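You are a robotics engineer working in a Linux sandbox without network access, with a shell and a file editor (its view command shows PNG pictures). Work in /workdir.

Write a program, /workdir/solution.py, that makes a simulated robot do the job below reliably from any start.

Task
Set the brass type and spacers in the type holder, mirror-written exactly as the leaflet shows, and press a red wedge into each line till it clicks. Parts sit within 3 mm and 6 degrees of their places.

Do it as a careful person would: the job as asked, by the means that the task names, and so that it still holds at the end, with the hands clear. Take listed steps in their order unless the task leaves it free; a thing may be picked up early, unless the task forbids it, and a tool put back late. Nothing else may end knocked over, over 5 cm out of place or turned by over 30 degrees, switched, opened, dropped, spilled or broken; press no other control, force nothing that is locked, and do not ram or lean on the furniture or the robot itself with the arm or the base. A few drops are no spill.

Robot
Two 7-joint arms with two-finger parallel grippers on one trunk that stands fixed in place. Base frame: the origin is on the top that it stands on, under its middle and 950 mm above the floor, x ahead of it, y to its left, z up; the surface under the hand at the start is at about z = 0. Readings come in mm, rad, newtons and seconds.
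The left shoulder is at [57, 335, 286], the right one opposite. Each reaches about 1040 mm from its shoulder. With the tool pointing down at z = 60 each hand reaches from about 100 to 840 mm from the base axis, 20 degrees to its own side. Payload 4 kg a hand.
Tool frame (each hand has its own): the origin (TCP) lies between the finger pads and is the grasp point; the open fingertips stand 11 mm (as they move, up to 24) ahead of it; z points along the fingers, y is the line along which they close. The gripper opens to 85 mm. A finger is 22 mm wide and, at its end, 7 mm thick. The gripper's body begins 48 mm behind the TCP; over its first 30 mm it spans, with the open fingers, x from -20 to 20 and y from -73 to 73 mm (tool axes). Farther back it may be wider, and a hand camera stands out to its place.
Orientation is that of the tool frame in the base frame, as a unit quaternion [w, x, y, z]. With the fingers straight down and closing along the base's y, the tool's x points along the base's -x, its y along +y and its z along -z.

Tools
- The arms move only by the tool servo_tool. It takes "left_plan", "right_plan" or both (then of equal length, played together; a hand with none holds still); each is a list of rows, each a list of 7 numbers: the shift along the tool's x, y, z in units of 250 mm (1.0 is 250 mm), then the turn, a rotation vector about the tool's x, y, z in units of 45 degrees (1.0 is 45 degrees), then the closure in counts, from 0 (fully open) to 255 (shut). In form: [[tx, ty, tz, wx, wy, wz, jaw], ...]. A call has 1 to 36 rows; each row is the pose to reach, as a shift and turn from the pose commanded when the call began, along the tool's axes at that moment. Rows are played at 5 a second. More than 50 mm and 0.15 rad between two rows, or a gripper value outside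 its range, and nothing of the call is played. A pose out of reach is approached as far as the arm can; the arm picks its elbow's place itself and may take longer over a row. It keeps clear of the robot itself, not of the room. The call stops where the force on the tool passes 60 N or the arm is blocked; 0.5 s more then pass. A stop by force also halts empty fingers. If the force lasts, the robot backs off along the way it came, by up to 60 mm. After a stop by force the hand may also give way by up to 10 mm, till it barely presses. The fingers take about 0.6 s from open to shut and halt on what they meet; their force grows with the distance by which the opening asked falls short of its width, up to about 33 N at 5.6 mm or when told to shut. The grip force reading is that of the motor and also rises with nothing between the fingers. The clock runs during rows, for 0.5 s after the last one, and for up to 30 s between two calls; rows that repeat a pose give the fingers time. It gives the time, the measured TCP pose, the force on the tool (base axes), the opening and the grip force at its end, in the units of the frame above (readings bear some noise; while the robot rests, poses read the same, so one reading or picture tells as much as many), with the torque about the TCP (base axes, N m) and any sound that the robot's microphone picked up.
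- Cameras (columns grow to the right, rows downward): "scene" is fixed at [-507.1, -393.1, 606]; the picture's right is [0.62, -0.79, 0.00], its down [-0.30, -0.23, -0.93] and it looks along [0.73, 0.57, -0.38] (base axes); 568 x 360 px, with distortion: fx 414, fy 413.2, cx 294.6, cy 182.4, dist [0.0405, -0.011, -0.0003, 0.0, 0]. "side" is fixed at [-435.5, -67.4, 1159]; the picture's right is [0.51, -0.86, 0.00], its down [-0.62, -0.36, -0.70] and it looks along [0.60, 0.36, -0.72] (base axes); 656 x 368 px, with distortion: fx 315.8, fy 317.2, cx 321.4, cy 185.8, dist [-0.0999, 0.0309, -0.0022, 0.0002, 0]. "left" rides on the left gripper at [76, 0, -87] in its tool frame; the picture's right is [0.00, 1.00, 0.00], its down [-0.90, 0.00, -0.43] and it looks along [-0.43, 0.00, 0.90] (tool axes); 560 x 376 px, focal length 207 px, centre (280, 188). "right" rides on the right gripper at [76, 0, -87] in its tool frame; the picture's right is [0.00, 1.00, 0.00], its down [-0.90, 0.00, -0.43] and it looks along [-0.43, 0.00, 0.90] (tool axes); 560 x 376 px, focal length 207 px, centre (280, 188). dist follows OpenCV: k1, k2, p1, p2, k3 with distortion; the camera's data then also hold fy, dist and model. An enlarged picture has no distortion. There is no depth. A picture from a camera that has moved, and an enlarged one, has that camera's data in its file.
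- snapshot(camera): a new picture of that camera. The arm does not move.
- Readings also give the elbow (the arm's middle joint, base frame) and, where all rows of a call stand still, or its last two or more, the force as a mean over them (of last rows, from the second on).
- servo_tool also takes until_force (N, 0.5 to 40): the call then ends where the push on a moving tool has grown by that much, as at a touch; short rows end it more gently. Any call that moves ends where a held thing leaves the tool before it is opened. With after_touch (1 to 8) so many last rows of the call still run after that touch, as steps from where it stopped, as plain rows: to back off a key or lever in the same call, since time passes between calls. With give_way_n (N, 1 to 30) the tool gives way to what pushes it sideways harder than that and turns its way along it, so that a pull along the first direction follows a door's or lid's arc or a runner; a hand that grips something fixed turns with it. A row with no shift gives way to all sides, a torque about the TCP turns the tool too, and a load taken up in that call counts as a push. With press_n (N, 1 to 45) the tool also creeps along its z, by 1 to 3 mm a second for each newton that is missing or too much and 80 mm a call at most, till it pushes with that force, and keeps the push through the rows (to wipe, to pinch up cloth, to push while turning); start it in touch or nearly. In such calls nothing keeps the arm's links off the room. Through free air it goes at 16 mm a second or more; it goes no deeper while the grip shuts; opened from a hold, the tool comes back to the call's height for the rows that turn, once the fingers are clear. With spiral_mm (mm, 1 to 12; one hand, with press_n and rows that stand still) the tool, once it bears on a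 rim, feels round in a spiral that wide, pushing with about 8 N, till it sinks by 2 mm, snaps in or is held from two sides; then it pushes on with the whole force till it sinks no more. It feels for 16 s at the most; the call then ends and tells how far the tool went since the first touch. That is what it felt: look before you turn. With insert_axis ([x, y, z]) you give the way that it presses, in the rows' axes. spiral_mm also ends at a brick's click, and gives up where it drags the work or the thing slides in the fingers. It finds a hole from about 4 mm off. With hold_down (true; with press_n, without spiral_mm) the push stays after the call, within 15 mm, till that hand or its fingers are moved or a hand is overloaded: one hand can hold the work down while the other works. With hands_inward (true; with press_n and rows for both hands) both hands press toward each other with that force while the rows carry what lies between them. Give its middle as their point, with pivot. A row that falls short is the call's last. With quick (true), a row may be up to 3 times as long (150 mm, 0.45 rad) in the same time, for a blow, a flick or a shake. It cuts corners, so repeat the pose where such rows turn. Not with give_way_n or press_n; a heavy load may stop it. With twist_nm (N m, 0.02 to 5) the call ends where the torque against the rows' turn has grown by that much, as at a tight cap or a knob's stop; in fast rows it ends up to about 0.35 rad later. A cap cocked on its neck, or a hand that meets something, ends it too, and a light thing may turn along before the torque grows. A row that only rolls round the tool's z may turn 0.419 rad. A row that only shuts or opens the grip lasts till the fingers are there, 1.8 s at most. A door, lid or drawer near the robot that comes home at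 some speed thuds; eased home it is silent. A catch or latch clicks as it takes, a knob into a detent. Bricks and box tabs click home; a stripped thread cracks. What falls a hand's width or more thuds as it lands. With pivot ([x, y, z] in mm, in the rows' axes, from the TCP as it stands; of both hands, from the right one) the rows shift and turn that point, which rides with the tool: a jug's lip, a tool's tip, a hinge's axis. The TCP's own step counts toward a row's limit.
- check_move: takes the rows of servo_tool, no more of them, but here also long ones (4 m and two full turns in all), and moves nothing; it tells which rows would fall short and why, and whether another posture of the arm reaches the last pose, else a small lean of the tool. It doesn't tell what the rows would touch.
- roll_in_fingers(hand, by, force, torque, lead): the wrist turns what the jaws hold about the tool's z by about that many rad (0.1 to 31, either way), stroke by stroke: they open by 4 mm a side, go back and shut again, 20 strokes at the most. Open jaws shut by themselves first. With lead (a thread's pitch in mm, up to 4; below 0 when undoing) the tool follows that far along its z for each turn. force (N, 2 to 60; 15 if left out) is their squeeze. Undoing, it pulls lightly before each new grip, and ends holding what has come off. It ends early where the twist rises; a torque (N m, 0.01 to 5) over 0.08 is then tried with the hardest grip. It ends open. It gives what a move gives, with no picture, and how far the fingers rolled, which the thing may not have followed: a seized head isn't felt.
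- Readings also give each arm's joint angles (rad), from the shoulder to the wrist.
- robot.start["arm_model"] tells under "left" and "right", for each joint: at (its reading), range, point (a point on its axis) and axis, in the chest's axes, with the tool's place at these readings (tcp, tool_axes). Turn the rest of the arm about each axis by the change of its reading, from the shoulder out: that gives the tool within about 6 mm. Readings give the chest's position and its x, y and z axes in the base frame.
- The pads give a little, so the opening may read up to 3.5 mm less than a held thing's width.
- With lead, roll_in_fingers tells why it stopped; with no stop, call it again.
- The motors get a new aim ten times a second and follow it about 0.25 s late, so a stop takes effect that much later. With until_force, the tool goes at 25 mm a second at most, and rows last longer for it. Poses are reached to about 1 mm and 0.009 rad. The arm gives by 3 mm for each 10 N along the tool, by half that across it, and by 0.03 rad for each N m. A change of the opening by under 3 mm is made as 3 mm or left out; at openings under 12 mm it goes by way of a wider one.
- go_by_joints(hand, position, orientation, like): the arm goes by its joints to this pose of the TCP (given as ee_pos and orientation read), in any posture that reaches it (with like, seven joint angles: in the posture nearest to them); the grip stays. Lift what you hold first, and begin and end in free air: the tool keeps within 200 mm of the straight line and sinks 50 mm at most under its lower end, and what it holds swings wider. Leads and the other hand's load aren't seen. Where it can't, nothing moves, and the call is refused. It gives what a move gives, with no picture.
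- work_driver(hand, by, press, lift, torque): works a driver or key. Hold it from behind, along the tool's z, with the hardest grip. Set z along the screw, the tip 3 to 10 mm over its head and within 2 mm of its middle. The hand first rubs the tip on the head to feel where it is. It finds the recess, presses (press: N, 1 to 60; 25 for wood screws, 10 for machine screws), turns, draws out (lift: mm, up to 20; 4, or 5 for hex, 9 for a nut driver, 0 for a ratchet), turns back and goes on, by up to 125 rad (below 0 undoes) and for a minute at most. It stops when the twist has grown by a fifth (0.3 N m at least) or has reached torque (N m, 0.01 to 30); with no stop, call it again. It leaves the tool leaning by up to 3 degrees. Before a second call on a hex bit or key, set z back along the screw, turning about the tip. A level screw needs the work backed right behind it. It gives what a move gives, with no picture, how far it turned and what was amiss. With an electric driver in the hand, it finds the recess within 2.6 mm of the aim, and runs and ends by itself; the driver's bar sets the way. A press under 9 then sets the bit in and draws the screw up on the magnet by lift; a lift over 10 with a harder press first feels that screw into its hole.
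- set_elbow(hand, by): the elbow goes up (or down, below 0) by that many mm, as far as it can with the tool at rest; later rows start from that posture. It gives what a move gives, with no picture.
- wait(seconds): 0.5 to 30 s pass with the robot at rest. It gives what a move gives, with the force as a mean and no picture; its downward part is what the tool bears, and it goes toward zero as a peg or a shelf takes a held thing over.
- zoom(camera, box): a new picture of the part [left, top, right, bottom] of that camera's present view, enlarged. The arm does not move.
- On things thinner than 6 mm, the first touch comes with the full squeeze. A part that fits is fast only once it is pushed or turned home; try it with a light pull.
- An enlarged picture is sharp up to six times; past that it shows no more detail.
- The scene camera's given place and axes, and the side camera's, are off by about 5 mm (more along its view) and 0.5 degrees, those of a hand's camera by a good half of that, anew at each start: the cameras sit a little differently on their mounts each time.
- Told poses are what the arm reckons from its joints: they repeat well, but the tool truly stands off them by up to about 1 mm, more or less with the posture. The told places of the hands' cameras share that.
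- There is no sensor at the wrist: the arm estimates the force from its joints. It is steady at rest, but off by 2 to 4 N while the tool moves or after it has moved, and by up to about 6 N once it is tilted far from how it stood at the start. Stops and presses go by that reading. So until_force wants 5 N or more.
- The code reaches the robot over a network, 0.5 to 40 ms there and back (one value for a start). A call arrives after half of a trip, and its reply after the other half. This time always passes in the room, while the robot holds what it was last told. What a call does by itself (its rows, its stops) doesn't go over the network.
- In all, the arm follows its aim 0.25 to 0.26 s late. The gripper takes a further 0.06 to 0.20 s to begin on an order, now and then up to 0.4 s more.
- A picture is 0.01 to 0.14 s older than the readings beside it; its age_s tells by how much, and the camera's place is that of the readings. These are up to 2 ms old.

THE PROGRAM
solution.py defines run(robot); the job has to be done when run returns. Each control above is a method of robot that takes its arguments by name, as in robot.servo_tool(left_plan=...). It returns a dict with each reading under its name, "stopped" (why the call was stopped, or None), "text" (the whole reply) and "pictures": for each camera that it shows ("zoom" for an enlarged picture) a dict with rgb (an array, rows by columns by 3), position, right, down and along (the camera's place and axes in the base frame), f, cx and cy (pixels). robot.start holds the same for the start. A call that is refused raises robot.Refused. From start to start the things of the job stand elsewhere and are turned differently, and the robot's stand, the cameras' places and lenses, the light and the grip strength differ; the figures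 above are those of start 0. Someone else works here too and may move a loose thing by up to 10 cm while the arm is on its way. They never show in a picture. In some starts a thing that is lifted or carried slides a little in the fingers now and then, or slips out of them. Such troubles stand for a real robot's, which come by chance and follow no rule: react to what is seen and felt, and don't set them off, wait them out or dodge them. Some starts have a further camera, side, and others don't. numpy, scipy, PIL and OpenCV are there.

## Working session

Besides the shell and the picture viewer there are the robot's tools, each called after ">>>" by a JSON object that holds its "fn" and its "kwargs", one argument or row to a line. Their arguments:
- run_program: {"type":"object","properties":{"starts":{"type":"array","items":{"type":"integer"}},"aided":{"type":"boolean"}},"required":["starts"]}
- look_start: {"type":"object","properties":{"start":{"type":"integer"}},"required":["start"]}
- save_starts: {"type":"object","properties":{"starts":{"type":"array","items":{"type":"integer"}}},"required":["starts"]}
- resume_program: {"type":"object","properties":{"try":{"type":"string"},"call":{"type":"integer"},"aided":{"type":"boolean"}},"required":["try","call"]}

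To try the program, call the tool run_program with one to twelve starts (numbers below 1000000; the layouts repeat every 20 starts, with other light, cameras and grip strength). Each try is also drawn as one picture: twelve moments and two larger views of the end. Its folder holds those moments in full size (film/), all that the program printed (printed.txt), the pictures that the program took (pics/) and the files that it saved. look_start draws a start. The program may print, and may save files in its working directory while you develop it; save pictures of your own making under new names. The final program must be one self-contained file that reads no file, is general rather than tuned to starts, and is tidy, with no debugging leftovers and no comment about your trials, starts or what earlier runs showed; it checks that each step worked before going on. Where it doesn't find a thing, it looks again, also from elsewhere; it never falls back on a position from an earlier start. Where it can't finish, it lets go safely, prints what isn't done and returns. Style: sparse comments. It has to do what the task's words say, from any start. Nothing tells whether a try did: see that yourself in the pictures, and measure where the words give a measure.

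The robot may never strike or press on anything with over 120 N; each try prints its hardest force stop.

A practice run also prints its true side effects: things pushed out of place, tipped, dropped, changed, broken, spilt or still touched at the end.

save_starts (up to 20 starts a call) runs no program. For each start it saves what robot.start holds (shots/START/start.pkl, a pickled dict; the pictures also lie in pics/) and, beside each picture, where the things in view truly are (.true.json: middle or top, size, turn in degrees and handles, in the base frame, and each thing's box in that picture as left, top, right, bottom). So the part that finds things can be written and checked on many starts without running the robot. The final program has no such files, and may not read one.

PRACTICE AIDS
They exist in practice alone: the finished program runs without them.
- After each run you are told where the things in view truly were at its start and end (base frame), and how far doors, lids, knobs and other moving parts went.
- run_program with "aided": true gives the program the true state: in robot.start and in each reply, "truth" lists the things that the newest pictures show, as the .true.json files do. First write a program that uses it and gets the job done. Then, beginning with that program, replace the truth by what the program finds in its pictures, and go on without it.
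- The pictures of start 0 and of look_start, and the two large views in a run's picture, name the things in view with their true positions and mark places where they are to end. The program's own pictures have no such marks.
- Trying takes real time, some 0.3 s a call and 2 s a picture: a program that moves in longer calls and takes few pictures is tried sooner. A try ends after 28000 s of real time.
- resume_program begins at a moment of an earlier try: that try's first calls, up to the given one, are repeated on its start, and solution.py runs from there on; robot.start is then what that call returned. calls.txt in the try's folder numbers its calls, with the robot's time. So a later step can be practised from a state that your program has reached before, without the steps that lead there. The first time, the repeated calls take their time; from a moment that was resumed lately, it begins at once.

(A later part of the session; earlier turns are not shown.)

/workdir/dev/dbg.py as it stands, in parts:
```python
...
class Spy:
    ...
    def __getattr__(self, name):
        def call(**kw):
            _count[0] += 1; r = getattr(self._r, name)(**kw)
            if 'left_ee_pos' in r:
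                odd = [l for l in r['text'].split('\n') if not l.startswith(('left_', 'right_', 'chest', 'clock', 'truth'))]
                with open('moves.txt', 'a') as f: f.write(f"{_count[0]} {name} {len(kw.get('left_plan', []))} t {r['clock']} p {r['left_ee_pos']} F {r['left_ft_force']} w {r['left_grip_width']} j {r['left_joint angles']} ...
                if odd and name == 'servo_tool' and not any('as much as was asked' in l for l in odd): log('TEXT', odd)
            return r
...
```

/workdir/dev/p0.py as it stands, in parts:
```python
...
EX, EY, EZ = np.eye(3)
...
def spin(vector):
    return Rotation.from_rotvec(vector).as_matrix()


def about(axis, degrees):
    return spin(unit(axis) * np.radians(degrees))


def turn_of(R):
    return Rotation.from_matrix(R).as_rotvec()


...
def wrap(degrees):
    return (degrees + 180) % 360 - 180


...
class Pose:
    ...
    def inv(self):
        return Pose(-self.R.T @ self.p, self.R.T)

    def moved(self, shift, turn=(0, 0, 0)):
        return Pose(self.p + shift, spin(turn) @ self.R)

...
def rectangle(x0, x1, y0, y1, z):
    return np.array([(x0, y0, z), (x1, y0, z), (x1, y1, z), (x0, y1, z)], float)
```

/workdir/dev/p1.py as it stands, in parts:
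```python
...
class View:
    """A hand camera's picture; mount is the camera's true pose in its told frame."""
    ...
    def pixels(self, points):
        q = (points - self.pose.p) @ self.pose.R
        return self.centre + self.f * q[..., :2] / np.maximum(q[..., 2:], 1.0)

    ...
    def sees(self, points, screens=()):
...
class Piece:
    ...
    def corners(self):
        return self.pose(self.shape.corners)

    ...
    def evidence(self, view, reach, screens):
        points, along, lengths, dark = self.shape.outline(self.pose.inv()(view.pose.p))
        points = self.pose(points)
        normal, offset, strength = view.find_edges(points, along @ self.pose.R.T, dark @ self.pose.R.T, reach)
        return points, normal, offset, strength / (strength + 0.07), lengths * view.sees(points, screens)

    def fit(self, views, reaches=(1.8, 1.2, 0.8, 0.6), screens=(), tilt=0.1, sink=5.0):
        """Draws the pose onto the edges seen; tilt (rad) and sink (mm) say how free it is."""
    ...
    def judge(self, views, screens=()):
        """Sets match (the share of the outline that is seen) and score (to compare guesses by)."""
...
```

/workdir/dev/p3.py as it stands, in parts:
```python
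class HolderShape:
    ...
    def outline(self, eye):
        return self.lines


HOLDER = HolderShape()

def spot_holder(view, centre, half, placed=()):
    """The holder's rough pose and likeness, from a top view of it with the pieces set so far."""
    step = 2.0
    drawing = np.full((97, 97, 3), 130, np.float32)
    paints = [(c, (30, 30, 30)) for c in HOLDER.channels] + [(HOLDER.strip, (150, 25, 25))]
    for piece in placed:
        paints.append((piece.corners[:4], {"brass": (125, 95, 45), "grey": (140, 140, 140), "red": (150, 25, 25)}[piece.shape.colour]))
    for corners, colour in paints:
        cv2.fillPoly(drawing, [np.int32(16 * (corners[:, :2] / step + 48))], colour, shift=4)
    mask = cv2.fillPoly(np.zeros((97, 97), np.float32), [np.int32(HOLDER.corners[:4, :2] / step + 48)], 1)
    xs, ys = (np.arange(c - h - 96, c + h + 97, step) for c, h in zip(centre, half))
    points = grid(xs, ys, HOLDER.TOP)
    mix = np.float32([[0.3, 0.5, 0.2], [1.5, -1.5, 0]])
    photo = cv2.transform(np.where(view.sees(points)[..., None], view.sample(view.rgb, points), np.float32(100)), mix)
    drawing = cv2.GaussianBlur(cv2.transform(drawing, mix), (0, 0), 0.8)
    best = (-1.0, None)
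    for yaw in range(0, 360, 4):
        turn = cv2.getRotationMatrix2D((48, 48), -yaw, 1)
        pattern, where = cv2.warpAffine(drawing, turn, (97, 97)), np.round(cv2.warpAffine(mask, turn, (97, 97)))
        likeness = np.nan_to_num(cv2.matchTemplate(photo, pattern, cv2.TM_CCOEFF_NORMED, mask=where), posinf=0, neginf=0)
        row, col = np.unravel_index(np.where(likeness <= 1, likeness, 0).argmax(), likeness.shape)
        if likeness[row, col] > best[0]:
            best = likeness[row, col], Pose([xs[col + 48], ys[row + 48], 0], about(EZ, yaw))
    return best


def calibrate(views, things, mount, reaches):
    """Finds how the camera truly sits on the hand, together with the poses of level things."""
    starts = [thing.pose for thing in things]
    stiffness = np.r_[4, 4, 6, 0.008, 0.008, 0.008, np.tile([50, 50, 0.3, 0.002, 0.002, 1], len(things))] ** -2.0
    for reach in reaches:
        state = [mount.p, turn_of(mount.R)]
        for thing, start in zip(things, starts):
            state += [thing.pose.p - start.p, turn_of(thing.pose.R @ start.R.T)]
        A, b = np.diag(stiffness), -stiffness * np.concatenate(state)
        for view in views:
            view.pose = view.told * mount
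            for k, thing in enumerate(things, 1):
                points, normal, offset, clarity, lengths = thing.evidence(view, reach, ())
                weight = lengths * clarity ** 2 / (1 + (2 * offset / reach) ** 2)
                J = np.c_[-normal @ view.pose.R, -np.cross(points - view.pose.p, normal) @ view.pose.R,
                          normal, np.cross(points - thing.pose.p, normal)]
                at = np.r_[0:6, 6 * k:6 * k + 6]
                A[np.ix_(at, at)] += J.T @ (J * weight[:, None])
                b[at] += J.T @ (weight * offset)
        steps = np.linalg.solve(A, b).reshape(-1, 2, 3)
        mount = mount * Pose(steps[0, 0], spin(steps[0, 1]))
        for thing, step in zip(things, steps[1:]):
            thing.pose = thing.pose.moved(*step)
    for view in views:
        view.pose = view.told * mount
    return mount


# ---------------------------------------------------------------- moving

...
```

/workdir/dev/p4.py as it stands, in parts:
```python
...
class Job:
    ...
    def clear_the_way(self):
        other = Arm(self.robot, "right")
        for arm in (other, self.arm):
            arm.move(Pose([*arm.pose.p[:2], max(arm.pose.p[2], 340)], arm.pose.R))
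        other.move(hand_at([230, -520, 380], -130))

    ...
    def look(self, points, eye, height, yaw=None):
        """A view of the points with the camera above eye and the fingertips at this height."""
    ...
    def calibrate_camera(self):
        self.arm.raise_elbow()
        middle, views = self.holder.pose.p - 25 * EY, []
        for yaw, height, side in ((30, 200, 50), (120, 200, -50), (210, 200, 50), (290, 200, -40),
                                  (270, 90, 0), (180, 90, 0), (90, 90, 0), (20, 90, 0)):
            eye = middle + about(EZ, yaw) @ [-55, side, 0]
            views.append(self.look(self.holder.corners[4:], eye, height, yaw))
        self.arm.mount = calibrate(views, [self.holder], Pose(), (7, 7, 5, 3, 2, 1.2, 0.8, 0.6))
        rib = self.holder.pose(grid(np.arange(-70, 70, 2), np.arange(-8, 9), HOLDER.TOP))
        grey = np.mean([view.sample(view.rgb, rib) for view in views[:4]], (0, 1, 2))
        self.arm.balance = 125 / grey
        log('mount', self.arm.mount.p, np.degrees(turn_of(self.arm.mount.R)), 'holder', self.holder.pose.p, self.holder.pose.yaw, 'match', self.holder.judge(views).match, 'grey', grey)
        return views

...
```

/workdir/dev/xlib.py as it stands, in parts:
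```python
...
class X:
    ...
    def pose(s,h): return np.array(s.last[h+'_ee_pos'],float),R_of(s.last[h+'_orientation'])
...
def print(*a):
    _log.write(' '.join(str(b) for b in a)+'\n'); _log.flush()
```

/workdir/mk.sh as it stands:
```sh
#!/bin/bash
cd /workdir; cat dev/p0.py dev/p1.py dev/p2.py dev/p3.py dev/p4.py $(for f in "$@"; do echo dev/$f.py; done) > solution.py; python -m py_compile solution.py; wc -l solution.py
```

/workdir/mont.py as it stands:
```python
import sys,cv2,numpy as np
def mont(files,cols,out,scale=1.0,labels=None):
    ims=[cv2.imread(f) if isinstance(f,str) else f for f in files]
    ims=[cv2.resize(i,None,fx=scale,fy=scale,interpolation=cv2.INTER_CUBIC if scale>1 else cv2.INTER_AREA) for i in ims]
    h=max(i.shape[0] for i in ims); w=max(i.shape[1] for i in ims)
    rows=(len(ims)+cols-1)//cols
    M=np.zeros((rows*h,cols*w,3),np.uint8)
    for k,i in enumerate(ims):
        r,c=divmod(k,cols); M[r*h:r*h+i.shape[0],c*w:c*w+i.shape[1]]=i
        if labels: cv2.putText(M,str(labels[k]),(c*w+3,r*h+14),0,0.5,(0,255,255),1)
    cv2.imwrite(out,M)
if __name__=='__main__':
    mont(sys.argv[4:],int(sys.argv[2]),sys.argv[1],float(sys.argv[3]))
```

```bash
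cd /workdir; for s in 14 2; do cat runs/007_start$s/log.txt; done; cut -c1-200 runs/007_start14/moves.txt | head -40
```

```text
[1 2] TEXT ["right joints allow a turn about the tool's z of: [6.283, -0.698]"]
[2 4] TEXT ["left joints allow a turn about the tool's z of: [6.109, -0.873]"]
[3 10] TEXT ["right joints allow a turn about the tool's z of: [4.712, -2.443]"]
[4 18] TEXT ["left joints allow a turn about the tool's z of: [3.316, -2.618]"]
[5 25] TEXT ["left joints allow a turn about the tool's z of: [1.92, -4.014]"]
[6 27] holder 0.85 [300. 238.   0.] -92.00
[8 35] TEXT ["left joints allow a turn about the tool's z of: [0.698, -5.236]"]
[10 41] TEXT ["left joints allow a turn about the tool's z of: [2.269, -3.84]"]
[12 46] TEXT ["left joints allow a turn about the tool's z of: [4.189, -1.92]"]
[14 52] TEXT ["left joints allow a turn about the tool's z of: [5.585, -0.524]"]
[16 57] TEXT ["left joints allow a turn about the tool's z of: [6.283, -2.618]"]
[18 63] TEXT ["left joints allow a turn about the tool's z of: [5.411, -4.363]"]
[20 69] TEXT ["left joints allow a turn about the tool's z of: [3.665, -5.934]"]
[22 75] TEXT ["left joints allow a turn about the tool's z of: [2.269, -6.283]"]
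[23 76] mount [-0.58 -0.05 -0.86] [-0.2   0.22  0.02] holder [299.63 239.27  -0.01] -89.90 match 0.88 grey [192.51 180.52 174.02]
[24 82] TEXT ["left joints allow a turn about the tool's z of: [3.665, -3.84]"]
[26 86] TEXT ["left joints allow a turn about the tool's z of: [3.665, -3.84]"]
[28 89] TEXT ["left joints allow a turn about the tool's z of: [4.189, -3.491]"]
[30 92] TEXT ["left joints allow a turn about the tool's z of: [4.363, -3.491]"]
[32 96] TEXT ["left joints allow a turn about the tool's z of: [3.665, -4.712]"]
[34 99] TEXT ["left joints allow a turn about the tool's z of: [3.316, -4.363]"]
[36 103] TEXT ["left joints allow a turn about the tool's z of: [3.665, -3.84]"]
[38 106] TEXT ["left joints allow a turn about the tool's z of: [4.014, -4.014]"]
[40 112] TEXT ["left joints allow a turn about the tool's z of: [2.967, -4.538]"]
[42 115] TEXT ["left joints allow a turn about the tool's z of: [2.967, -4.189]"]
[44 120] TEXT ["left joints allow a turn about the tool's z of: [3.316, -4.363]"]
[46 122] TEXT ["left joints allow a turn about the tool's z of: [3.491, -4.712]"]
[48 126] TEXT ["left joints allow a turn about the tool's z of: [3.142, -5.236]"]
[50 129] TEXT ["left joints allow a turn about the tool's z of: [2.967, -4.887]"]
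[52 132] TEXT ["left joints allow a turn about the tool's z of: [3.491, -4.887]"]
[54 134] TEXT ["left joints allow a turn about the tool's z of: [3.665, -3.84]"]
[56 137] TEXT ["left joints allow a turn about the tool's z of: [2.967, -5.76]"]
[58 140] TEXT ["left joints allow a turn about the tool's z of: [2.967, -5.585]"]
[60 144] TEXT ["left joints allow a turn about the tool's z of: [3.491, -4.014]"]
[62 147] TEXT ["left joints allow a turn about the tool's z of: [3.491, -4.189]"]
[63 171] M 181.15 0.74 [ 399.35 -117.73   20.14] [-0.01  0.01  1.  ]
[63 171] B 169.50 0.73 [395.4   42.19  19.85] [-0.01  0.01  1.  ]
[63 171] O 160.79 0.68 [351.27 -78.85  19.85] [-0.  0.  1.]
[63 171] A 159.62 0.69 [394.27  82.19  19.83] [-0.01  0.    1.  ]
[63 171] E 157.80 0.68 [396.5    2.15  19.8 ] [0.   0.01 1.  ]
[63 171] R 154.78 0.72 [ 352.31 -118.86   19.87] [-0.    0.01  1.  ]
[63 171] M 149.06 0.65 [347.32  81.04  20.06] [-0.  0.  1.]
[63 171] O 147.69 0.64 [347.16   7.84  19.95] [0. 0. 1.]
[63 171] S 142.75 0.68 [300.3   79.78  20.02] [ 0.   -0.01  1.  ]
[63 171] L 139.99 0.65 [398.22 -77.76  20.37] [-0.01  0.    1.  ]
[63 171] N 139.54 0.66 [348.35  41.02  20.08] [-0.  0.  1.]
[63 171] U 139.42 0.65 [396.38 131.03  10.67] [-0.01 -0.    1.  ]
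[63 171] 2 134.66 0.72 [ 304.77 -120.07   19.73] [0. 0. 1.]
[63 171] T 128.96 0.68 [301.44  39.84  20.02] [-0.  0.  1.]
[63 171] I 122.78 0.66 [397.24 -37.59  20.09] [-0.02  0.    1.  ]
[63 171] wide 60.63 0.67 [257.3  -81.79  18.41] [ 0.    0.03 -1.  ]
[63 171] thin 29.68 0.52 [342.58 122.42  10.48] [ 0.04 -0.   -1.  ]
[63 171] wedge 28.05 0.53 [255.41  -1.13  19.95] [0.02 0.   1.  ]
[63 171] wedge 22.73 0.42 [223.71 -37.72   9.12] [-0.03  0.03 -1.  ]
[63 171] L 10.61 0.38 [300.67  65.47  22.66] [ 0.    0.01 -1.  ]
[64 198] TEXT ["left joints allow a turn about the tool's z of: [3.491, -4.887]"]
[66 201] TEXT ["left joints allow a turn about the tool's z of: [3.491, -4.538]"]
[68 204] TEXT ["left joints allow a turn about the tool's z of: [3.84, -4.189]"]
[70 207] TEXT ["left joints allow a turn about the tool's z of: [4.014, -4.363]"]
[72 212] TEXT ["left joints allow a turn about the tool's z of: [3.142, -5.585]"]
[74 216] TEXT ["left joints allow a turn about the tool's z of: [3.142, -5.236]"]
[76 220] TEXT ["left joints allow a turn about the tool's z of: [3.665, -5.411]"]
[78 223] TEXT ["left joints allow a turn about the tool's z of: [3.84, -4.189]"]
[80 225] TEXT ["left joints allow a turn about the tool's z of: [3.665, -5.236]"]
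[82 228] TEXT ["left joints allow a turn about the tool's z of: [3.491, -4.887]"]
[84 231] TEXT ["left joints allow a turn about the tool's z of: [3.84, -4.363]"]
[86 234] TEXT ["left joints allow a turn about the tool's z of: [4.189, -4.538]"]
[88 237] TEXT ["left joints allow a turn about the tool's z of: [3.665, -5.061]"]
[90 241] TEXT ["left joints allow a turn about the tool's z of: [3.491, -4.712]"]
[92 245] TEXT ["left joints allow a turn about the tool's z of: [4.014, -4.189]"]
[94 247] TEXT ["left joints allow a turn about the tool's z of: [4.363, -4.363]"]
[96 252] TEXT ["left joints allow a turn about the tool's z of: [3.84, -4.189]"]
[98 255] TEXT ["left joints allow a turn about the tool's z of: [3.84, -5.411]"]
[100 258] TEXT ["left joints allow a turn about the tool's z of: [4.363, -3.491]"]
[102 260] TEXT ["left joints allow a turn about the tool's z of: [4.538, -3.491]"]
[1 1] TEXT ["right joints allow a turn about the tool's z of: [6.283, -0.698]"]
[2 2] TEXT ["left joints allow a turn about the tool's z of: [6.109, -0.349]"]
[3 8] TEXT ["right joints allow a turn about the tool's z of: [4.712, -2.443]"]
[4 16] TEXT ["left joints allow a turn about the tool's z of: [3.316, -2.618]"]
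[5 20] TEXT ["left joints allow a turn about the tool's z of: [1.92, -4.014]"]
[6 23] holder 0.83 [374. 296.   0.] -84.00
[8 34] TEXT ["left joints allow a turn about the tool's z of: [0.349, -5.76]"]
[10 38] TEXT ["left joints allow a turn about the tool's z of: [2.094, -5.411]"]
[12 42] TEXT ["left joints allow a turn about the tool's z of: [4.014, -3.491]"]
[14 48] TEXT ["left joints allow a turn about the tool's z of: [5.236, -0.873]"]
[16 52] TEXT ["left joints allow a turn about the tool's z of: [6.283, -2.618]"]
[18 59] TEXT ["left joints allow a turn about the tool's z of: [4.887, -4.363]"]
[20 66] TEXT ["left joints allow a turn about the tool's z of: [2.967, -5.934]"]
[22 71] TEXT ["left joints allow a turn about the tool's z of: [1.745, -6.283]"]
[23 72] mount [ 4.69  1.84 -0.21] [ 0.54 -0.83  0.72] holder [371.17 296.77  -0.01] -86.44 match 0.45 grey [159.97 145.6  128.31]
[24 77] TEXT ["left joints allow a turn about the tool's z of: [3.316, -4.363]"]
[26 82] TEXT ["left joints allow a turn about the tool's z of: [3.316, -5.236]"]
[28 86] TEXT ["left joints allow a turn about the tool's z of: [3.84, -3.665]"]
[30 90] TEXT ["left joints allow a turn about the tool's z of: [2.269, -3.84]"]
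[32 95] TEXT ["left joints allow a turn about the tool's z of: [3.316, -4.887]"]
[34 98] TEXT ["left joints allow a turn about the tool's z of: [3.142, -4.538]"]
[36 102] TEXT ["left joints allow a turn about the tool's z of: [3.665, -4.189]"]
[38 105] TEXT ["left joints allow a turn about the tool's z of: [3.84, -3.665]"]
[40 109] TEXT ["left joints allow a turn about the tool's z of: [2.793, -4.712]"]
[42 112] TEXT ["left joints allow a turn about the tool's z of: [2.618, -4.189]"]
[44 115] TEXT ["left joints allow a turn about the tool's z of: [3.142, -4.538]"]
[46 119] TEXT ["left joints allow a turn about the tool's z of: [3.316, -4.887]"]
[48 123] TEXT ["left joints allow a turn about the tool's z of: [2.793, -5.236]"]
[50 126] TEXT ["left joints allow a turn about the tool's z of: [2.793, -4.887]"]
[52 130] TEXT ["left joints allow a turn about the tool's z of: [3.316, -5.236]"]
[54 132] TEXT ["left joints allow a turn about the tool's z of: [3.316, -4.363]"]
[56 135] TEXT ["left joints allow a turn about the tool's z of: [2.618, -5.585]"]
[58 137] TEXT ["left joints allow a turn about the tool's z of: [2.618, -5.411]"]
[60 141] TEXT ["left joints allow a turn about the tool's z of: [3.142, -4.538]"]
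[62 144] TEXT ["left joints allow a turn about the tool's z of: [2.967, -4.712]"]
[63 170] T 56.50 0.42 [312.65 176.9    9.37] [-0.    0.03  1.  ]
[63 170] O 52.01 0.40 [316.92 -64.86  19.6 ] [ 0.02 -0.01  1.  ]
[63 170] O 49.57 0.43 [414.2  134.64  20.29] [0.02 0.   1.  ]
[63 170] A 29.68 0.39 [449.61 135.12  21.43] [0.02 0.03 1.  ]
[63 170] B 26.57 0.41 [448.81  95.07  21.82] [0.02 0.03 1.  ]
[63 170] 2 19.64 0.41 [452.64 180.69   9.47] [-0.02  0.02  1.  ]
[63 170] R 17.61 0.40 [402.11 -64.46  20.88] [0.   0.04 1.  ]
[63 170] wide 17.52 0.42 [355.2  -65.44  19.59] [-0.    0.01 -1.  ]
[63 170] M 17.30 0.39 [264.35 161.98   8.68] [ 1.   -0.   -0.02]
[63 170] wedge 13.97 0.39 [404.94   9.03  17.3 ] [-1.   -0.01 -0.01]
[63 170] L 13.42 0.39 [402.07  94.95  22.05] [-0.08  0.02 -1.  ]
[64 206] TEXT ["left joints allow a turn about the tool's z of: [3.142, -5.934]"]
[66 208] TEXT ["left joints allow a turn about the tool's z of: [3.142, -5.585]"]
[68 211] TEXT ["left joints allow a turn about the tool's z of: [3.84, -4.189]"]
[70 214] TEXT ["left joints allow a turn about the tool's z of: [3.84, -4.363]"]
[72 219] TEXT ["left joints allow a turn about the tool's z of: [3.316, -4.887]"]
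[74 223] TEXT ["left joints allow a turn about the tool's z of: [3.142, -4.712]"]
[76 226] TEXT ["left joints allow a turn about the tool's z of: [3.665, -4.363]"]
[78 229] TEXT ["left joints allow a turn about the tool's z of: [3.665, -4.538]"]
[80 233] TEXT ["left joints allow a turn about the tool's z of: [2.793, -5.411]"]
[82 236] TEXT ["left joints allow a turn about the tool's z of: [2.793, -5.236]"]
[84 240] TEXT ["left joints allow a turn about the tool's z of: [3.316, -5.411]"]
[86 243] TEXT ["left joints allow a turn about the tool's z of: [3.316, -5.76]"]
[88 247] TEXT ["left joints allow a turn about the tool's z of: [2.618, -5.411]"]
[90 249] TEXT ["left joints allow a turn about the tool's z of: [2.793, -5.236]"]
[92 252] TEXT ["left joints allow a turn about the tool's z of: [3.142, -5.236]"]
[94 255] TEXT ["left joints allow a turn about the tool's z of: [3.142, -5.585]"]
[96 259] TEXT ["left joints allow a turn about the tool's z of: [2.793, -5.236]"]
[98 261] TEXT ["left joints allow a turn about the tool's z of: [2.793, -5.061]"]
[100 265] TEXT ["left joints allow a turn about the tool's z of: [3.142, -5.236]"]
[102 268] TEXT ["left joints allow a turn about the tool's z of: [3.142, -5.411]"]
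[104 271] TEXT ["left joints allow a turn about the tool's z of: [2.618, -5.585]"]
[106 274] TEXT ["left joints allow a turn about the tool's z of: [2.618, -5.236]"]
[108 276] TEXT ["left joints allow a turn about the tool's z of: [3.142, -5.411]"]
[110 279] TEXT ["left joints allow a turn about the tool's z of: [3.142, -5.934]"]
[112 282] TEXT ["left joints allow a turn about the tool's z of: [2.967, -4.887]"]
[114 284] TEXT ["left joints allow a turn about the tool's z of: [2.967, -4.538]"]
[116 286] TEXT ["left joints allow a turn about the tool's z of: [3.316, -4.538]"]
[118 288] TEXT ["left joints allow a turn about the tool's z of: [3.491, -4.887]"]
[120 290] TEXT ["left joints allow a turn about the tool's z of: [3.142, -4.887]"]
[122 292] TEXT ["left joints allow a turn about the tool's z of: [3.142, -4.538]"]
[124 294] TEXT ["left joints allow a turn about the tool's z of: [3.491, -4.538]"]
[126 297] TEXT ["left joints allow a turn about the tool's z of: [3.665, -4.887]"]
[128 300] TEXT ["left joints allow a turn about the tool's z of: [3.491, -6.109]"]
[130 303] TEXT ["left joints allow a turn about the tool's z of: [3.491, -5.585]"]
[132 306] TEXT ["left joints allow a turn about the tool's z of: [4.189, -4.014]"]
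[134 307] TEXT ["left joints allow a turn about the tool's z of: [4.014, -4.014]"]
[136 310] TEXT ["left joints allow a turn about the tool's z of: [2.967, -5.061]"]
[138 312] TEXT ["left joints allow a turn about the tool's z of: [2.967, -4.887]"]
[140 314] TEXT ["left joints allow a turn about the tool's z of: [3.316, -4.887]"]
[142 316] TEXT ["left joints allow a turn about the tool's z of: [3.491, -5.236]"]
[144 318] TEXT ["left joints allow a turn about the tool's z of: [2.967, -5.411]"]
[146 320] TEXT ["left joints allow a turn about the tool's z of: [2.967, -5.061]"]
[148 322] TEXT ["left joints allow a turn about the tool's z of: [3.316, -5.236]"]
[150 324] TEXT ["left joints allow a turn about the tool's z of: [3.491, -5.585]"]
1 servo_tool 0 t 1.4 p [500.3, 378.0, 245.6] F [-0.1, 0.0, 0.0] w 85.0 j [0.476, 0.461, 0.874, 1.621, -0.368, 1.236, -2.67] el [233.0, 249.1, 660.9] ["right joints allow a turn about the tool's z of: 
2 servo_tool 4 t 2.7 p [500.5, 378.2, 363.6] F [-4.1, 0.5, 0.3] w 85.0 j [0.476, 0.382, 0.909, 1.325, -0.298, 1.573, -2.745] el [207.2, 263.1, 674.1] ["left joints allow a turn about the tool's z of: 
3 servo_tool 0 t 6.8 p [500.5, 377.9, 363.3] F [-4.1, 0.6, 0.3] w 85.0 j [0.476, 0.384, 0.909, 1.325, -0.3, 1.573, -2.745] el [207.9, 262.9, 674.0] ["right joints allow a turn about the tool's z of: [
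4 servo_tool 22 t 11.8 p [392.9, 257.2, 358.1] F [0.7, 1.5, -0.6] w 85.0 j [0.532, 0.063, 0.342, 1.634, -0.016, 1.45, -0.37] el [86.9, 320.9, 705.9] ["left joints allow a turn about the tool's z of: [
5 servo_tool 16 t 15.5 p [329.8, 186.0, 355.0] F [0.2, 2.5, -0.3] w 85.0 j [0.625, -0.016, 0.141, 1.723, -0.002, 1.438, 1.091] el [58.1, 337.9, 707.0] ["left joints allow a turn about the tool's z of:
7 set_elbow 0 t 17.8 p [329.8, 186.0, 355.0] F [0.4, 2.6, -0.3] w 85.0 j [0.625, -0.016, 0.141, 1.723, -0.002, 1.438, 1.091] el [58.1, 337.9, 707.0] ['left hand out of reach, approached as far as the 
8 servo_tool 15 t 21.3 p [293.3, 257.2, 223.3] F [1.3, 0.9, -0.5] w 85.0 j [0.682, -0.056, 0.372, 2.206, 0.021, 0.988, 2.295] el [47.1, 347.9, 706.0] ["left joints allow a turn about the tool's z of: 
10 servo_tool 15 t 24.9 p [334.5, 255.2, 224.3] F [-1.3, 1.3, -0.9] w 85.0 j [0.607, 0.045, 0.365, 2.11, -0.019, 0.991, 0.815] el [80.9, 323.0, 706.1] ["left joints allow a turn about the tool's z of:
12 servo_tool 15 t 28.4 p [307.2, 158.7, 223.9] F [0.5, 1.5, 1.1] w 85.0 j [0.836, 0.082, 0.251, 2.068, -0.023, 0.991, -1.098] el [88.2, 307.0, 705.0] ["left joints allow a turn about the tool's z of:
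14 servo_tool 14 t 31.8 p [270.8, 178.5, 223.8] F [-0.3, 1.4, -0.7] w 85.0 j [0.859, -0.014, 0.244, 2.168, -0.002, 0.988, -2.536] el [61.1, 337.1, 707.0] ["left joints allow a turn about the tool's z 
16 servo_tool 9 t 34.2 p [300.3, 192.0, 114.5] F [0.5, 0.7, 0.5] w 85.0 j [0.735, 0.271, 0.26, 2.325, -0.122, 0.56, -1.946] el [147.9, 258.1, 691.0] ["left joints allow a turn about the tool's z of: [
18 servo_tool 15 t 37.8 p [280.1, 211.9, 114.1] F [-0.1, 1.4, -0.5] w 85.0 j [0.396, 0.227, -0.112, 2.393, 0.059, 0.522, -0.557] el [149.0, 299.0, 696.0] ["left joints allow a turn about the tool's z 
20 servo_tool 15 t 41.4 p [300.5, 232.7, 114.0] F [1.2, 1.4, 0.6] w 85.0 j [-0.033, 0.283, -0.489, 2.356, 0.248, 0.548, 0.915] el [173.9, 340.0, 691.0] ["left joints allow a turn about the tool's z of
22 servo_tool 13 t 44.6 p [320.2, 219.6, 113.6] F [-0.6, 2.6, 0.3] w 85.0 j [-0.246, 0.403, -0.812, 2.285, 0.497, 0.63, 1.852] el [214.1, 376.1, 675.1] ["left joints allow a turn about the tool's z of
24 servo_tool 15 t 48.3 p [286.7, 125.4, 188.4] F [0.9, 0.5, -0.8] w 85.0 j [0.101, 0.23, -0.745, 2.098, 0.208, 0.885, 0.611] el [151.9, 328.0, 695.9] ["left joints allow a turn about the tool's z of:
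26 servo_tool 6 t 50.1 p [300.9, 41.3, 188.8] F [-0.8, 0.2, 0.0] w 85.0 j [0.346, 0.393, -0.707, 1.897, 0.312, 0.965, 0.375] el [210.1, 282.9, 676.0] ["left joints allow a turn about the tool's z of: 
28 servo_tool 7 t 52.0 p [174.7, 28.2, 189.5] F [0.6, 1.6, -0.2] w 85.0 j [0.565, 0.281, -0.775, 2.046, 0.244, 0.909, 0.096] el [159.0, 276.1, 691.1] ["left joints allow a turn about the tool's z of: 
30 servo_tool 6 t 53.8 p [160.6, 111.7, 188.5] F [0.0, 0.1, -0.8] w 85.0 j [0.344, 0.042, -0.801, 2.265, 0.04, 0.843, 0.4] el [74.8, 332.0, 706.0] ["left joints allow a turn about the tool's z of: [4.
32 servo_tool 8 t 56.0 p [287.1, -34.9, 189.2] F [-0.8, 1.7, 0.6] w 85.0 j [0.55, 0.499, -0.67, 1.731, 0.353, 1.031, 0.227] el [232.1, 231.9, 657.0] ["left joints allow a turn about the tool's z of: [
34 servo_tool 6 t 57.8 p [300.3, -118.1, 188.4] F [0.0, 1.3, 0.0] w 85.0 j [0.717, 0.66, -0.62, 1.445, 0.4, 1.168, 0.173] el [257.0, 167.1, 619.9] ["left joints allow a turn about the tool's z of: [3.
36 servo_tool 7 t 59.8 p [174.8, -131.5, 189.2] F [0.9, -0.1, -0.8] w 85.0 j [0.932, 0.59, -0.63, 1.567, 0.375, 1.11, -0.073] el [203.2, 148.1, 637.0] ["left joints allow a turn about the tool's z of:
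38 servo_tool 6 t 61.5 p [160.6, -48.5, 188.7] F [0.9, -0.3, -0.8] w 85.0 j [0.803, 0.424, -0.695, 1.848, 0.325, 0.986, -0.068] el [183.2, 213.1, 671.0] ["left joints allow a turn about the tool's z o
40 servo_tool 10 t 64.1 p [427.0, -34.5, 188.2] F [0.3, 0.2, 0.4] w 85.0 j [0.422, 0.677, -0.625, 1.419, 0.405, 1.173, 0.473] el [300.0, 228.8, 616.1] ["left joints allow a turn about the tool's z of:
42 servo_tool 6 t 65.9 p [440.4, -118.6, 189.0] F [0.0, 3.4, -1.7] w 85.0 j [0.6, 0.826, -0.583, 1.108, 0.429, 1.318, 0.438] el [317.0, 162.2, 574.0] ["left joints allow a turn about the tool's z of: 
44 servo_tool 7 t 67.9 p [314.6, -131.8, 189.5] F [0.7, 1.3, 0.1] w 85.0 j [0.733, 0.689, -0.595, 1.377, 0.393, 1.19, 0.204] el [261.0, 158.0, 612.9] ["left joints allow a turn about the tool's z of: 
46 servo_tool 6 t 69.6 p [300.7, -48.2, 189.4] F [-0.4, 1.2, -0.1] w 85.0 j [0.586, 0.532, -0.628, 1.663, 0.351, 1.065, 0.248] el [238.8, 219.0, 649.9] ["left joints allow a turn about the tool's z of
48 servo_tool 9 t 72.0 p [426.9, 125.3, 188.8] F [-0.3, 0.8, -0.5] w 85.0 j [0.054, 0.476, -0.648, 1.759, 0.332, 1.018, 0.747] el [249.1, 327.1, 662.0] ["left joints allow a turn about the tool's z of
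50 servo_tool 6 t 73.8 p [440.7, 41.9, 189.1] F [-0.4, 0.7, -0.3] w 85.0 j [0.257, 0.59, -0.618, 1.566, 0.365, 1.103, 0.613] el [285.0, 277.9, 638.0] ["left joints allow a turn about the tool's z of: 
52 servo_tool 7 t 75.8 p [314.5, 27.8, 189.2] F [-1.0, 1.2, -0.2] w 85.0 j [0.379, 0.422, -0.663, 1.84, 0.305, 0.981, 0.4] el [219.8, 274.0, 671.1] ["left joints allow a turn about the tool's z of: [3
54 servo_tool 6 t 77.6 p [300.5, 111.0, 189.6] F [-1.5, 1.0, -0.8] w 85.0 j [0.166, 0.269, -0.693, 2.04, 0.218, 0.908, 0.59] el [168.1, 319.0, 692.8] ["left joints allow a turn about the tool's z of: 
56 servo_tool 8 t 79.8 p [426.4, 257.7, 189.2] F [-0.8, 1.2, 0.5] w 85.0 j [-0.271, 0.365, -0.609, 1.904, 0.257, 0.953, 1.11] el [200.2, 375.0, 679.9] ["left joints allow a turn about the tool's z of:
58 servo_tool 5 t 81.3 p [440.7, 201.1, 189.2] F [-0.5, 2.2, 0.3] w 85.0 j [-0.122, 0.424, -0.606, 1.82, 0.278, 0.983, 0.97] el [228.1, 357.0, 671.0] ["left joints allow a turn about the tool's z of: 
60 servo_tool 7 t 83.3 p [314.7, 188.7, 188.2] F [1.0, 0.5, -1.3] w 85.0 j [-0.099, 0.182, -0.689, 2.14, 0.159, 0.866, 0.89] el [131.0, 344.1, 699.9] ["left joints allow a turn about the tool's z of: 
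62 servo_tool 5 t 84.9 p [300.8, 256.9, 189.1] F [-0.5, 1.4, 0.3] w 85.0 j [-0.307, 0.068, -0.625, 2.236, 0.056, 0.853, 1.216] el [82.0, 344.0, 705.9] ["left joints allow a turn about the tool's z of:
64 servo_tool 11 t 110.7 p [308.5, 19.4, 129.5] F [-0.3, 1.5, -0.4] w 85.0 j [0.456, 0.525, -0.616, 1.923, 0.412, 0.817, 0.279] el [248.8, 244.0, 652.0] ["left joints allow a turn about the tool's z o
66 servo_tool 5 t 112.3 p [323.2, -57.8, 128.5] F [0.6, 1.4, -0.7] w 85.0 j [0.588, 0.661, -0.606, 1.679, 0.447, 0.944, 0.204] el [276.1, 193.9, 620.1] ["left joints allow a turn about the tool's z of
68 servo_tool 6 t 114.1 p [205.0, -72.0, 129.1] F [-0.9, 0.2, 0.1] w 85.0 j [0.808, 0.583, -0.609, 1.82, 0.424, 0.871, -0.052] el [223.1, 169.0, 639.0] ["left joints allow a turn about the tool's z of
70 servo_tool 5 t 115.6 p [192.3, 6.2, 129.1] F [1.0, 0.9, -0.8] w 85.0 j [0.691, 0.443, -0.648, 2.068, 0.391, 0.749, -0.007] el [200.9, 221.9, 667.1] ["left joints allow a turn about the tool's z of:
72 servo_tool 11 t 118.4 p [393.5, 225.2, 128.8] F [-1.4, 2.2, 0.6] w 85.0 j [-0.178, 0.442, -0.63, 2.07, 0.375, 0.744, 0.88] el [232.0, 368.1, 668.2] ["left joints allow a turn about the tool's z of:
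74 servo_tool 6 t 120.2 p [408.1, 145.2, 129.0] F [0.8, 1.0, 0.2] w 85.0 j [0.059, 0.518, -0.599, 1.929, 0.398, 0.815, 0.691] el [266.0, 323.9, 653.0] ["left joints allow a turn about the tool's z of:
```

View /workdir/runs/007_start14/film.png

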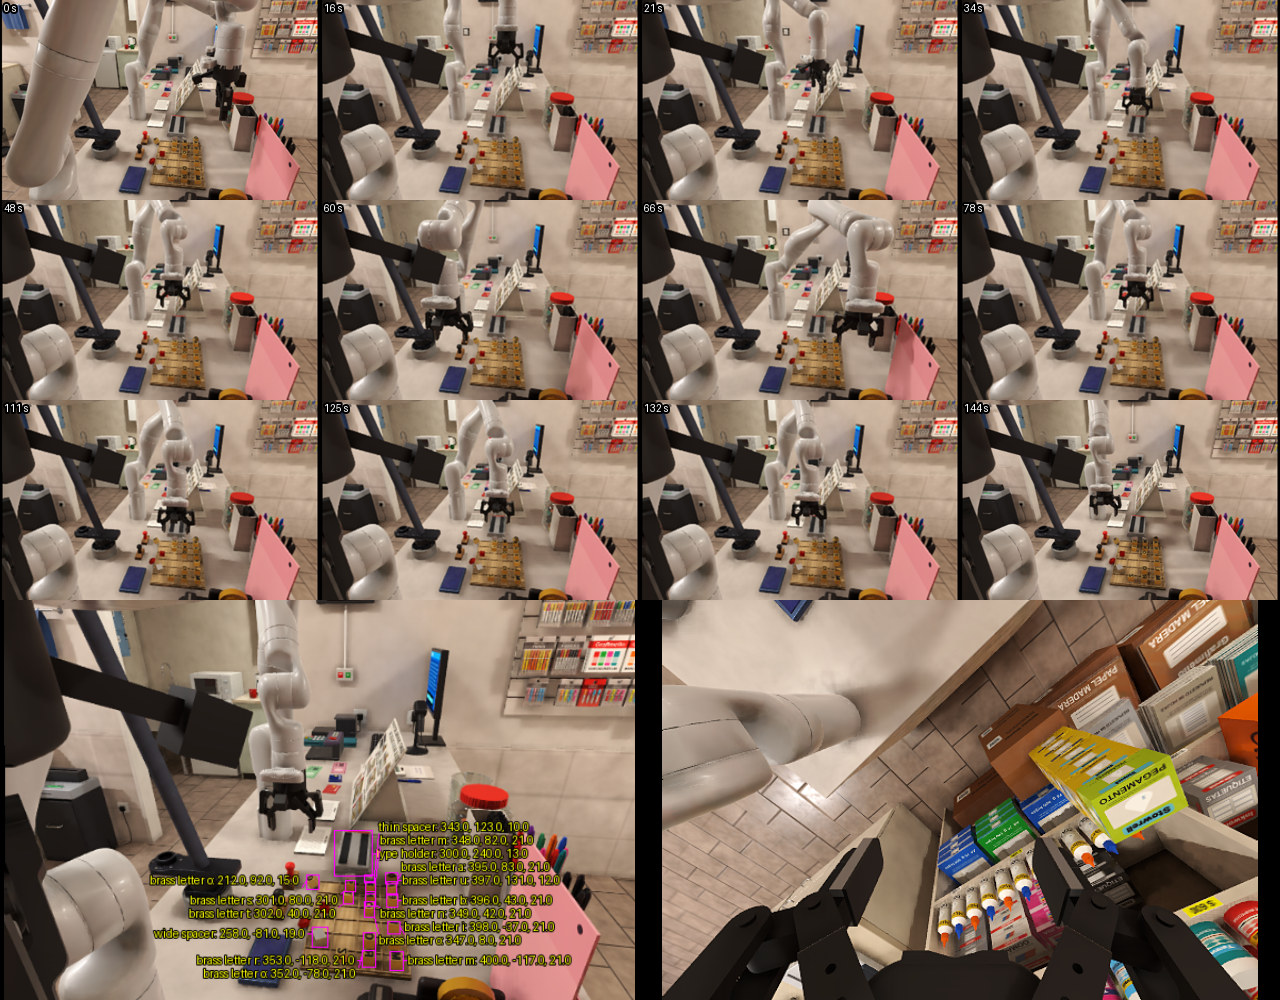

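```bash
cd /workdir; sed -i "s/'clock', 'truth'))\]/'clock', 'truth', 'left joints', 'right joints'))]/" dev/dbg.py
cat > lib.py <<'E'
import sys,pickle,time,glob,os
os.environ['OPENBLAS_NUM_THREADS']='1'
for f in('p0','p1','p2','p3','p4','p5'):
    if os.path.exists(f'/workdir/dev/{f}.py'): exec(compile(open(f'/workdir/dev/{f}.py').read(),f'dev/{f}.py','exec'))
from mont import mont
cv2.setNumThreads(1)
np.set_printoptions(precision=2,suppress=True,linewidth=220)
def L(f): return pickle.load(open(f,'rb'))
def log(*a): print(*['%.2f'%b if isinstance(b,(float,np.floating)) else b for b in a])
def unpack(raw,mount=None,balance=None):
    if isinstance(raw,list): return [unpack(r,mount,balance) for r in raw]
    v=View(raw['picture'],mount or Pose(*raw['mount']),raw['balance'] if balance is None else balance); v.raw=raw
    v.screens=[(Pose(p,R),h) for p,R,h in raw.get('screens',[])]; return v
def draw(v,things=(),boxes=(),k=1,col=(0,255,0)):
    I=np.ascontiguousarray(v.raw['picture']['rgb'][...,::-1]); I=cv2.resize(I,None,fx=k,fy=k,interpolation=cv2.INTER_CUBIC)
    for t in things:
        p=t.pose(t.shape.outline(t.pose.inv()(v.pose.p))[0]); p=p[v.sees(p)]
        for u in (v.pixels(p)+.5)*k-.5: cv2.circle(I,tuple(np.int32(u*16)),10,col,-1,cv2.LINE_AA,4)
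    for P,h in boxes:
        c=P(np.vstack([rectangle(-h[0],h[0],-h[1],h[1],z) for z in(-h[2],h[2])])); u=np.int32((v.pixels(c)+.5)*k)
        for a,b in [(i,(i+1)%4) for i in range(4)]+[(4+i,4+(i+1)%4) for i in range(4)]+[(i,i+4) for i in range(4)]: cv2.line(I,tuple(u[a]),tuple(u[b]),(255,255,0),1)
    return I
def show(p): return f'{p.name:5s} sc {p.score:4.0f} m {p.match:.2f} at {np.round(p.pose.p,1)} up {np.round(p.pose.R[2],1)} lean {p.lean:.0f} low {p.corners[:,2].min():.1f} yaw {wrap(p.pose.yaw):.0f}'
E
python - <<'E'
s=open('/workdir/dev/p3.py').read()
s=s.replace("weight = lengths * clarity ** 2 / (1 + (2 * offset / reach) ** 2)\n","weight = lengths * clarity ** 2 / (1 + (2 * offset / reach) ** 2)\n")
open('/workdir/dev/p3.py','w').write(s)
E
cat > t1.py <<'E'
from lib import *
V=unpack(L('runs/007_start2/cal.pkl'),Pose())
H=Piece(HOLDER,Pose([374,296,0],about(EZ,-85)))
T=[draw(v,[H],v.screens) for v in V]
mont(T,3,'v/a.png',0.85)
E
python t1.py
```

```text
(no output)
```

View /workdir/v/a.png

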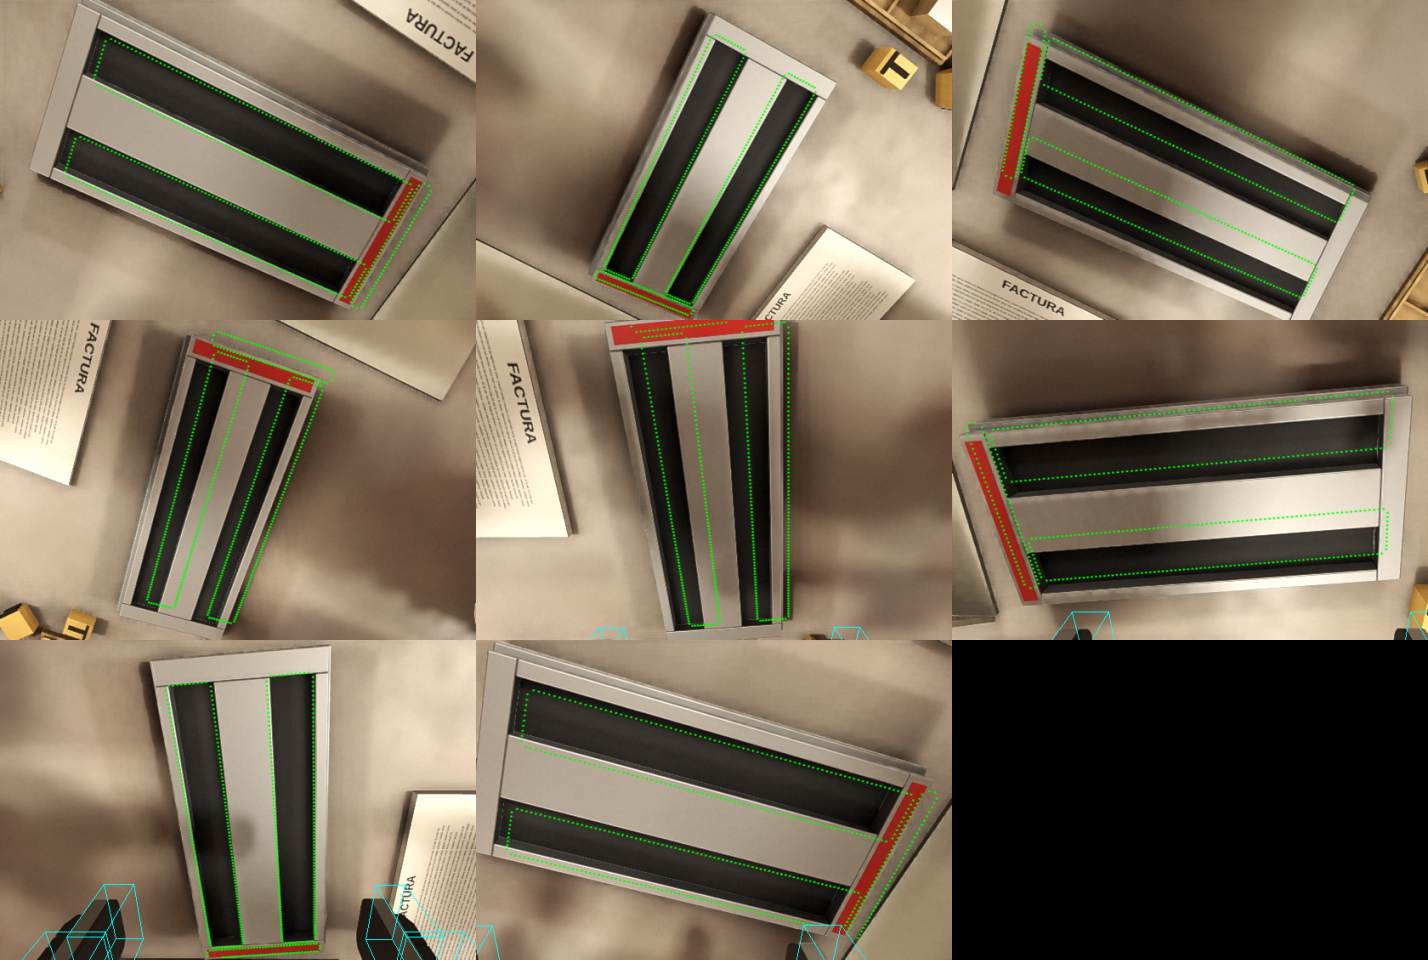

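```bash
cd /workdir; python - <<'E'
s=open('dev/p3.py').read()
s=s.replace("def spot_holder(view, centre, half, placed=()):","def spot_holder(view, centre, half, placed=(), yaws=range(0, 360, 4)):").replace("    for yaw in range(0, 360, 4):\n        turn = cv2","    for yaw in yaws:\n        turn = cv2")
a=s.index('def calibrate('); b=s.index('# ---------------------------------------------------------------- moving')
s=s[:a]+'''def calibrate(views, holder):
    """Finds how the camera truly sits on the hand, and the holder's pose, from views all round it."""
    spots = [spot_holder(view, holder.pose.p[:2], (20, 20), (), [holder.pose.yaw])[1].p for view in views]
    A = np.vstack([np.c_[np.eye(2), -view.told.R[:2, :2]] for view in views])
    rough = np.linalg.lstsq(A, np.concatenate([spot[:2] for spot in spots]), rcond=None)[0]
    holder.pose, mount = Pose([*rough[:2], 0], about(EZ, holder.pose.yaw)), Pose([*rough[2:], 0])
    stiffness = np.array([4, 4, 6, 0.008, 0.008, 0.008, 1e3, 1e3, 0.1, 0.002, 0.002, 1e3]) ** -2.0
    for reach in (4, 4, 3, 2, 1.2, 0.8, 0.6, 0.6):
        state = np.r_[mount.p, turn_of(mount.R), holder.pose.p * EZ, np.cross(EZ, holder.pose.R[:, 2])]
        A, b = np.diag(stiffness), -stiffness * state
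        for view in views:
            view.pose = view.told * mount
            points, normal, offset, clarity, lengths = holder.evidence(view, reach, ())
            weight = lengths * clarity ** 2 / (1 + (2 * offset / reach) ** 2)
            J = np.c_[-normal @ view.pose.R, -np.cross(points - view.pose.p, normal) @ view.pose.R,
                      normal, np.cross(points - holder.pose.p, normal)]
            A, b = A + J.T @ (J * weight[:, None]), b + J.T @ (weight * offset)
        step = np.linalg.solve(A, b).reshape(4, 3)
        mount, holder.pose = mount * Pose(step[0], spin(step[1])), holder.pose.moved(step[2], step[3])
    for view in views:
        view.pose = view.told * mount
    holder.judge(views)
    return mount


'''+s[b:]
open('dev/p3.py','w').write(s)
s=open('dev/p4.py').read()
s=s.replace("calibrate(views, [self.holder], Pose(), (7, 7, 5, 3, 2, 1.2, 0.8, 0.6))","calibrate(views, self.holder)").replace("[230, -520, 380], -130","[250, -470, 400], -130")
s=s.replace("self.look(self.holder.corners[4:], eye","self.look(self.holder.pose(rectangle(-100, 100, -48, 48, HOLDER.TOP)), eye")
open('dev/p4.py','w').write(s)
E
cat > t1.py <<'E'
from lib import *
for d,p,y in(('007_start2',[374,296,0],-85),('007_start14',[300,238,0],-91)):
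  for sel in (range(8),[0,2,4,6],[1,3,5,7],[0,1,2,3],[4,5,6,7]):
    V=unpack(L(f'runs/{d}/cal.pkl'),Pose()); V=[V[k] for k in sel]
    H=Piece(HOLDER,Pose(p,about(EZ,y))); M=calibrate(V,H); log(M.p,np.degrees(turn_of(M.R)),H.pose.p,H.pose.yaw,H.match)
V=unpack(L(f'runs/007_start14/cal.pkl'),Pose()); M=calibrate(V,H)
for v in V:
    h=Piece(HOLDER,H.pose).fit([v],(1,.6,.6),tilt=1e-4,sink=1e-2); log(h.pose.p-H.pose.p,h.pose.yaw-H.pose.yaw,h.match)
E
python t1.py
```

```text
[ 3.73 -0.86 -1.55] [0.27 0.28 0.18] [368.46 293.26   0.  ] -85.61 0.85
[ 4.24  0.68 -1.09] [0.6  0.13 0.19] [368.56 292.96   0.  ] -85.64 0.88
[ 3.83 -1.02 -1.55] [0.23 0.28 0.11] [368.33 293.24  -0.  ] -85.54 0.87
[ 5.6  -0.35 -1.64] [ 0.37 -0.08  0.11] [368.44 293.07   0.  ] -85.67 0.90
[ 3.85 -1.13 -1.62] [0.19 0.23 0.18] [368.47 293.55   0.  ] -85.60 0.89
[-0.58 -0.05 -0.87] [-0.2   0.22  0.02] [299.63 239.27   0.  ] -89.90 0.88
[-0.31 -0.28 -0.82] [-0.28  0.1   0.23] [299.75 239.21  -0.  ] -90.16 0.89
[-0.22  0.03 -0.84] [-0.18  0.16  0.01] [299.64 239.3    0.  ] -89.91 0.88
[-0.96  0.44 -0.98] [-0.12  0.27  0.08] [299.55 239.28  -0.  ] -89.95 0.91
[-0.77 -0.19 -0.77] [-0.23  0.25  0.12] [299.76 239.35   0.  ] -89.99 0.90
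[-0.13 -0.05 -0.  ] 0.03 0.91
[-0.05 -0.01 -0.  ] -0.03 0.92
[-0.08 -0.14  0.  ] -0.03 0.92
[-0.11 -0.04 -0.  ] 0.01 0.87
[ 0.09  0.11 -0.  ] -0.04 0.90
[0.07 0.21 0.  ] 0.01 0.90
[0.03 0.05 0.  ] 0.02 0.90
[ 0.11  0.08 -0.  ] 0.02 0.91
```

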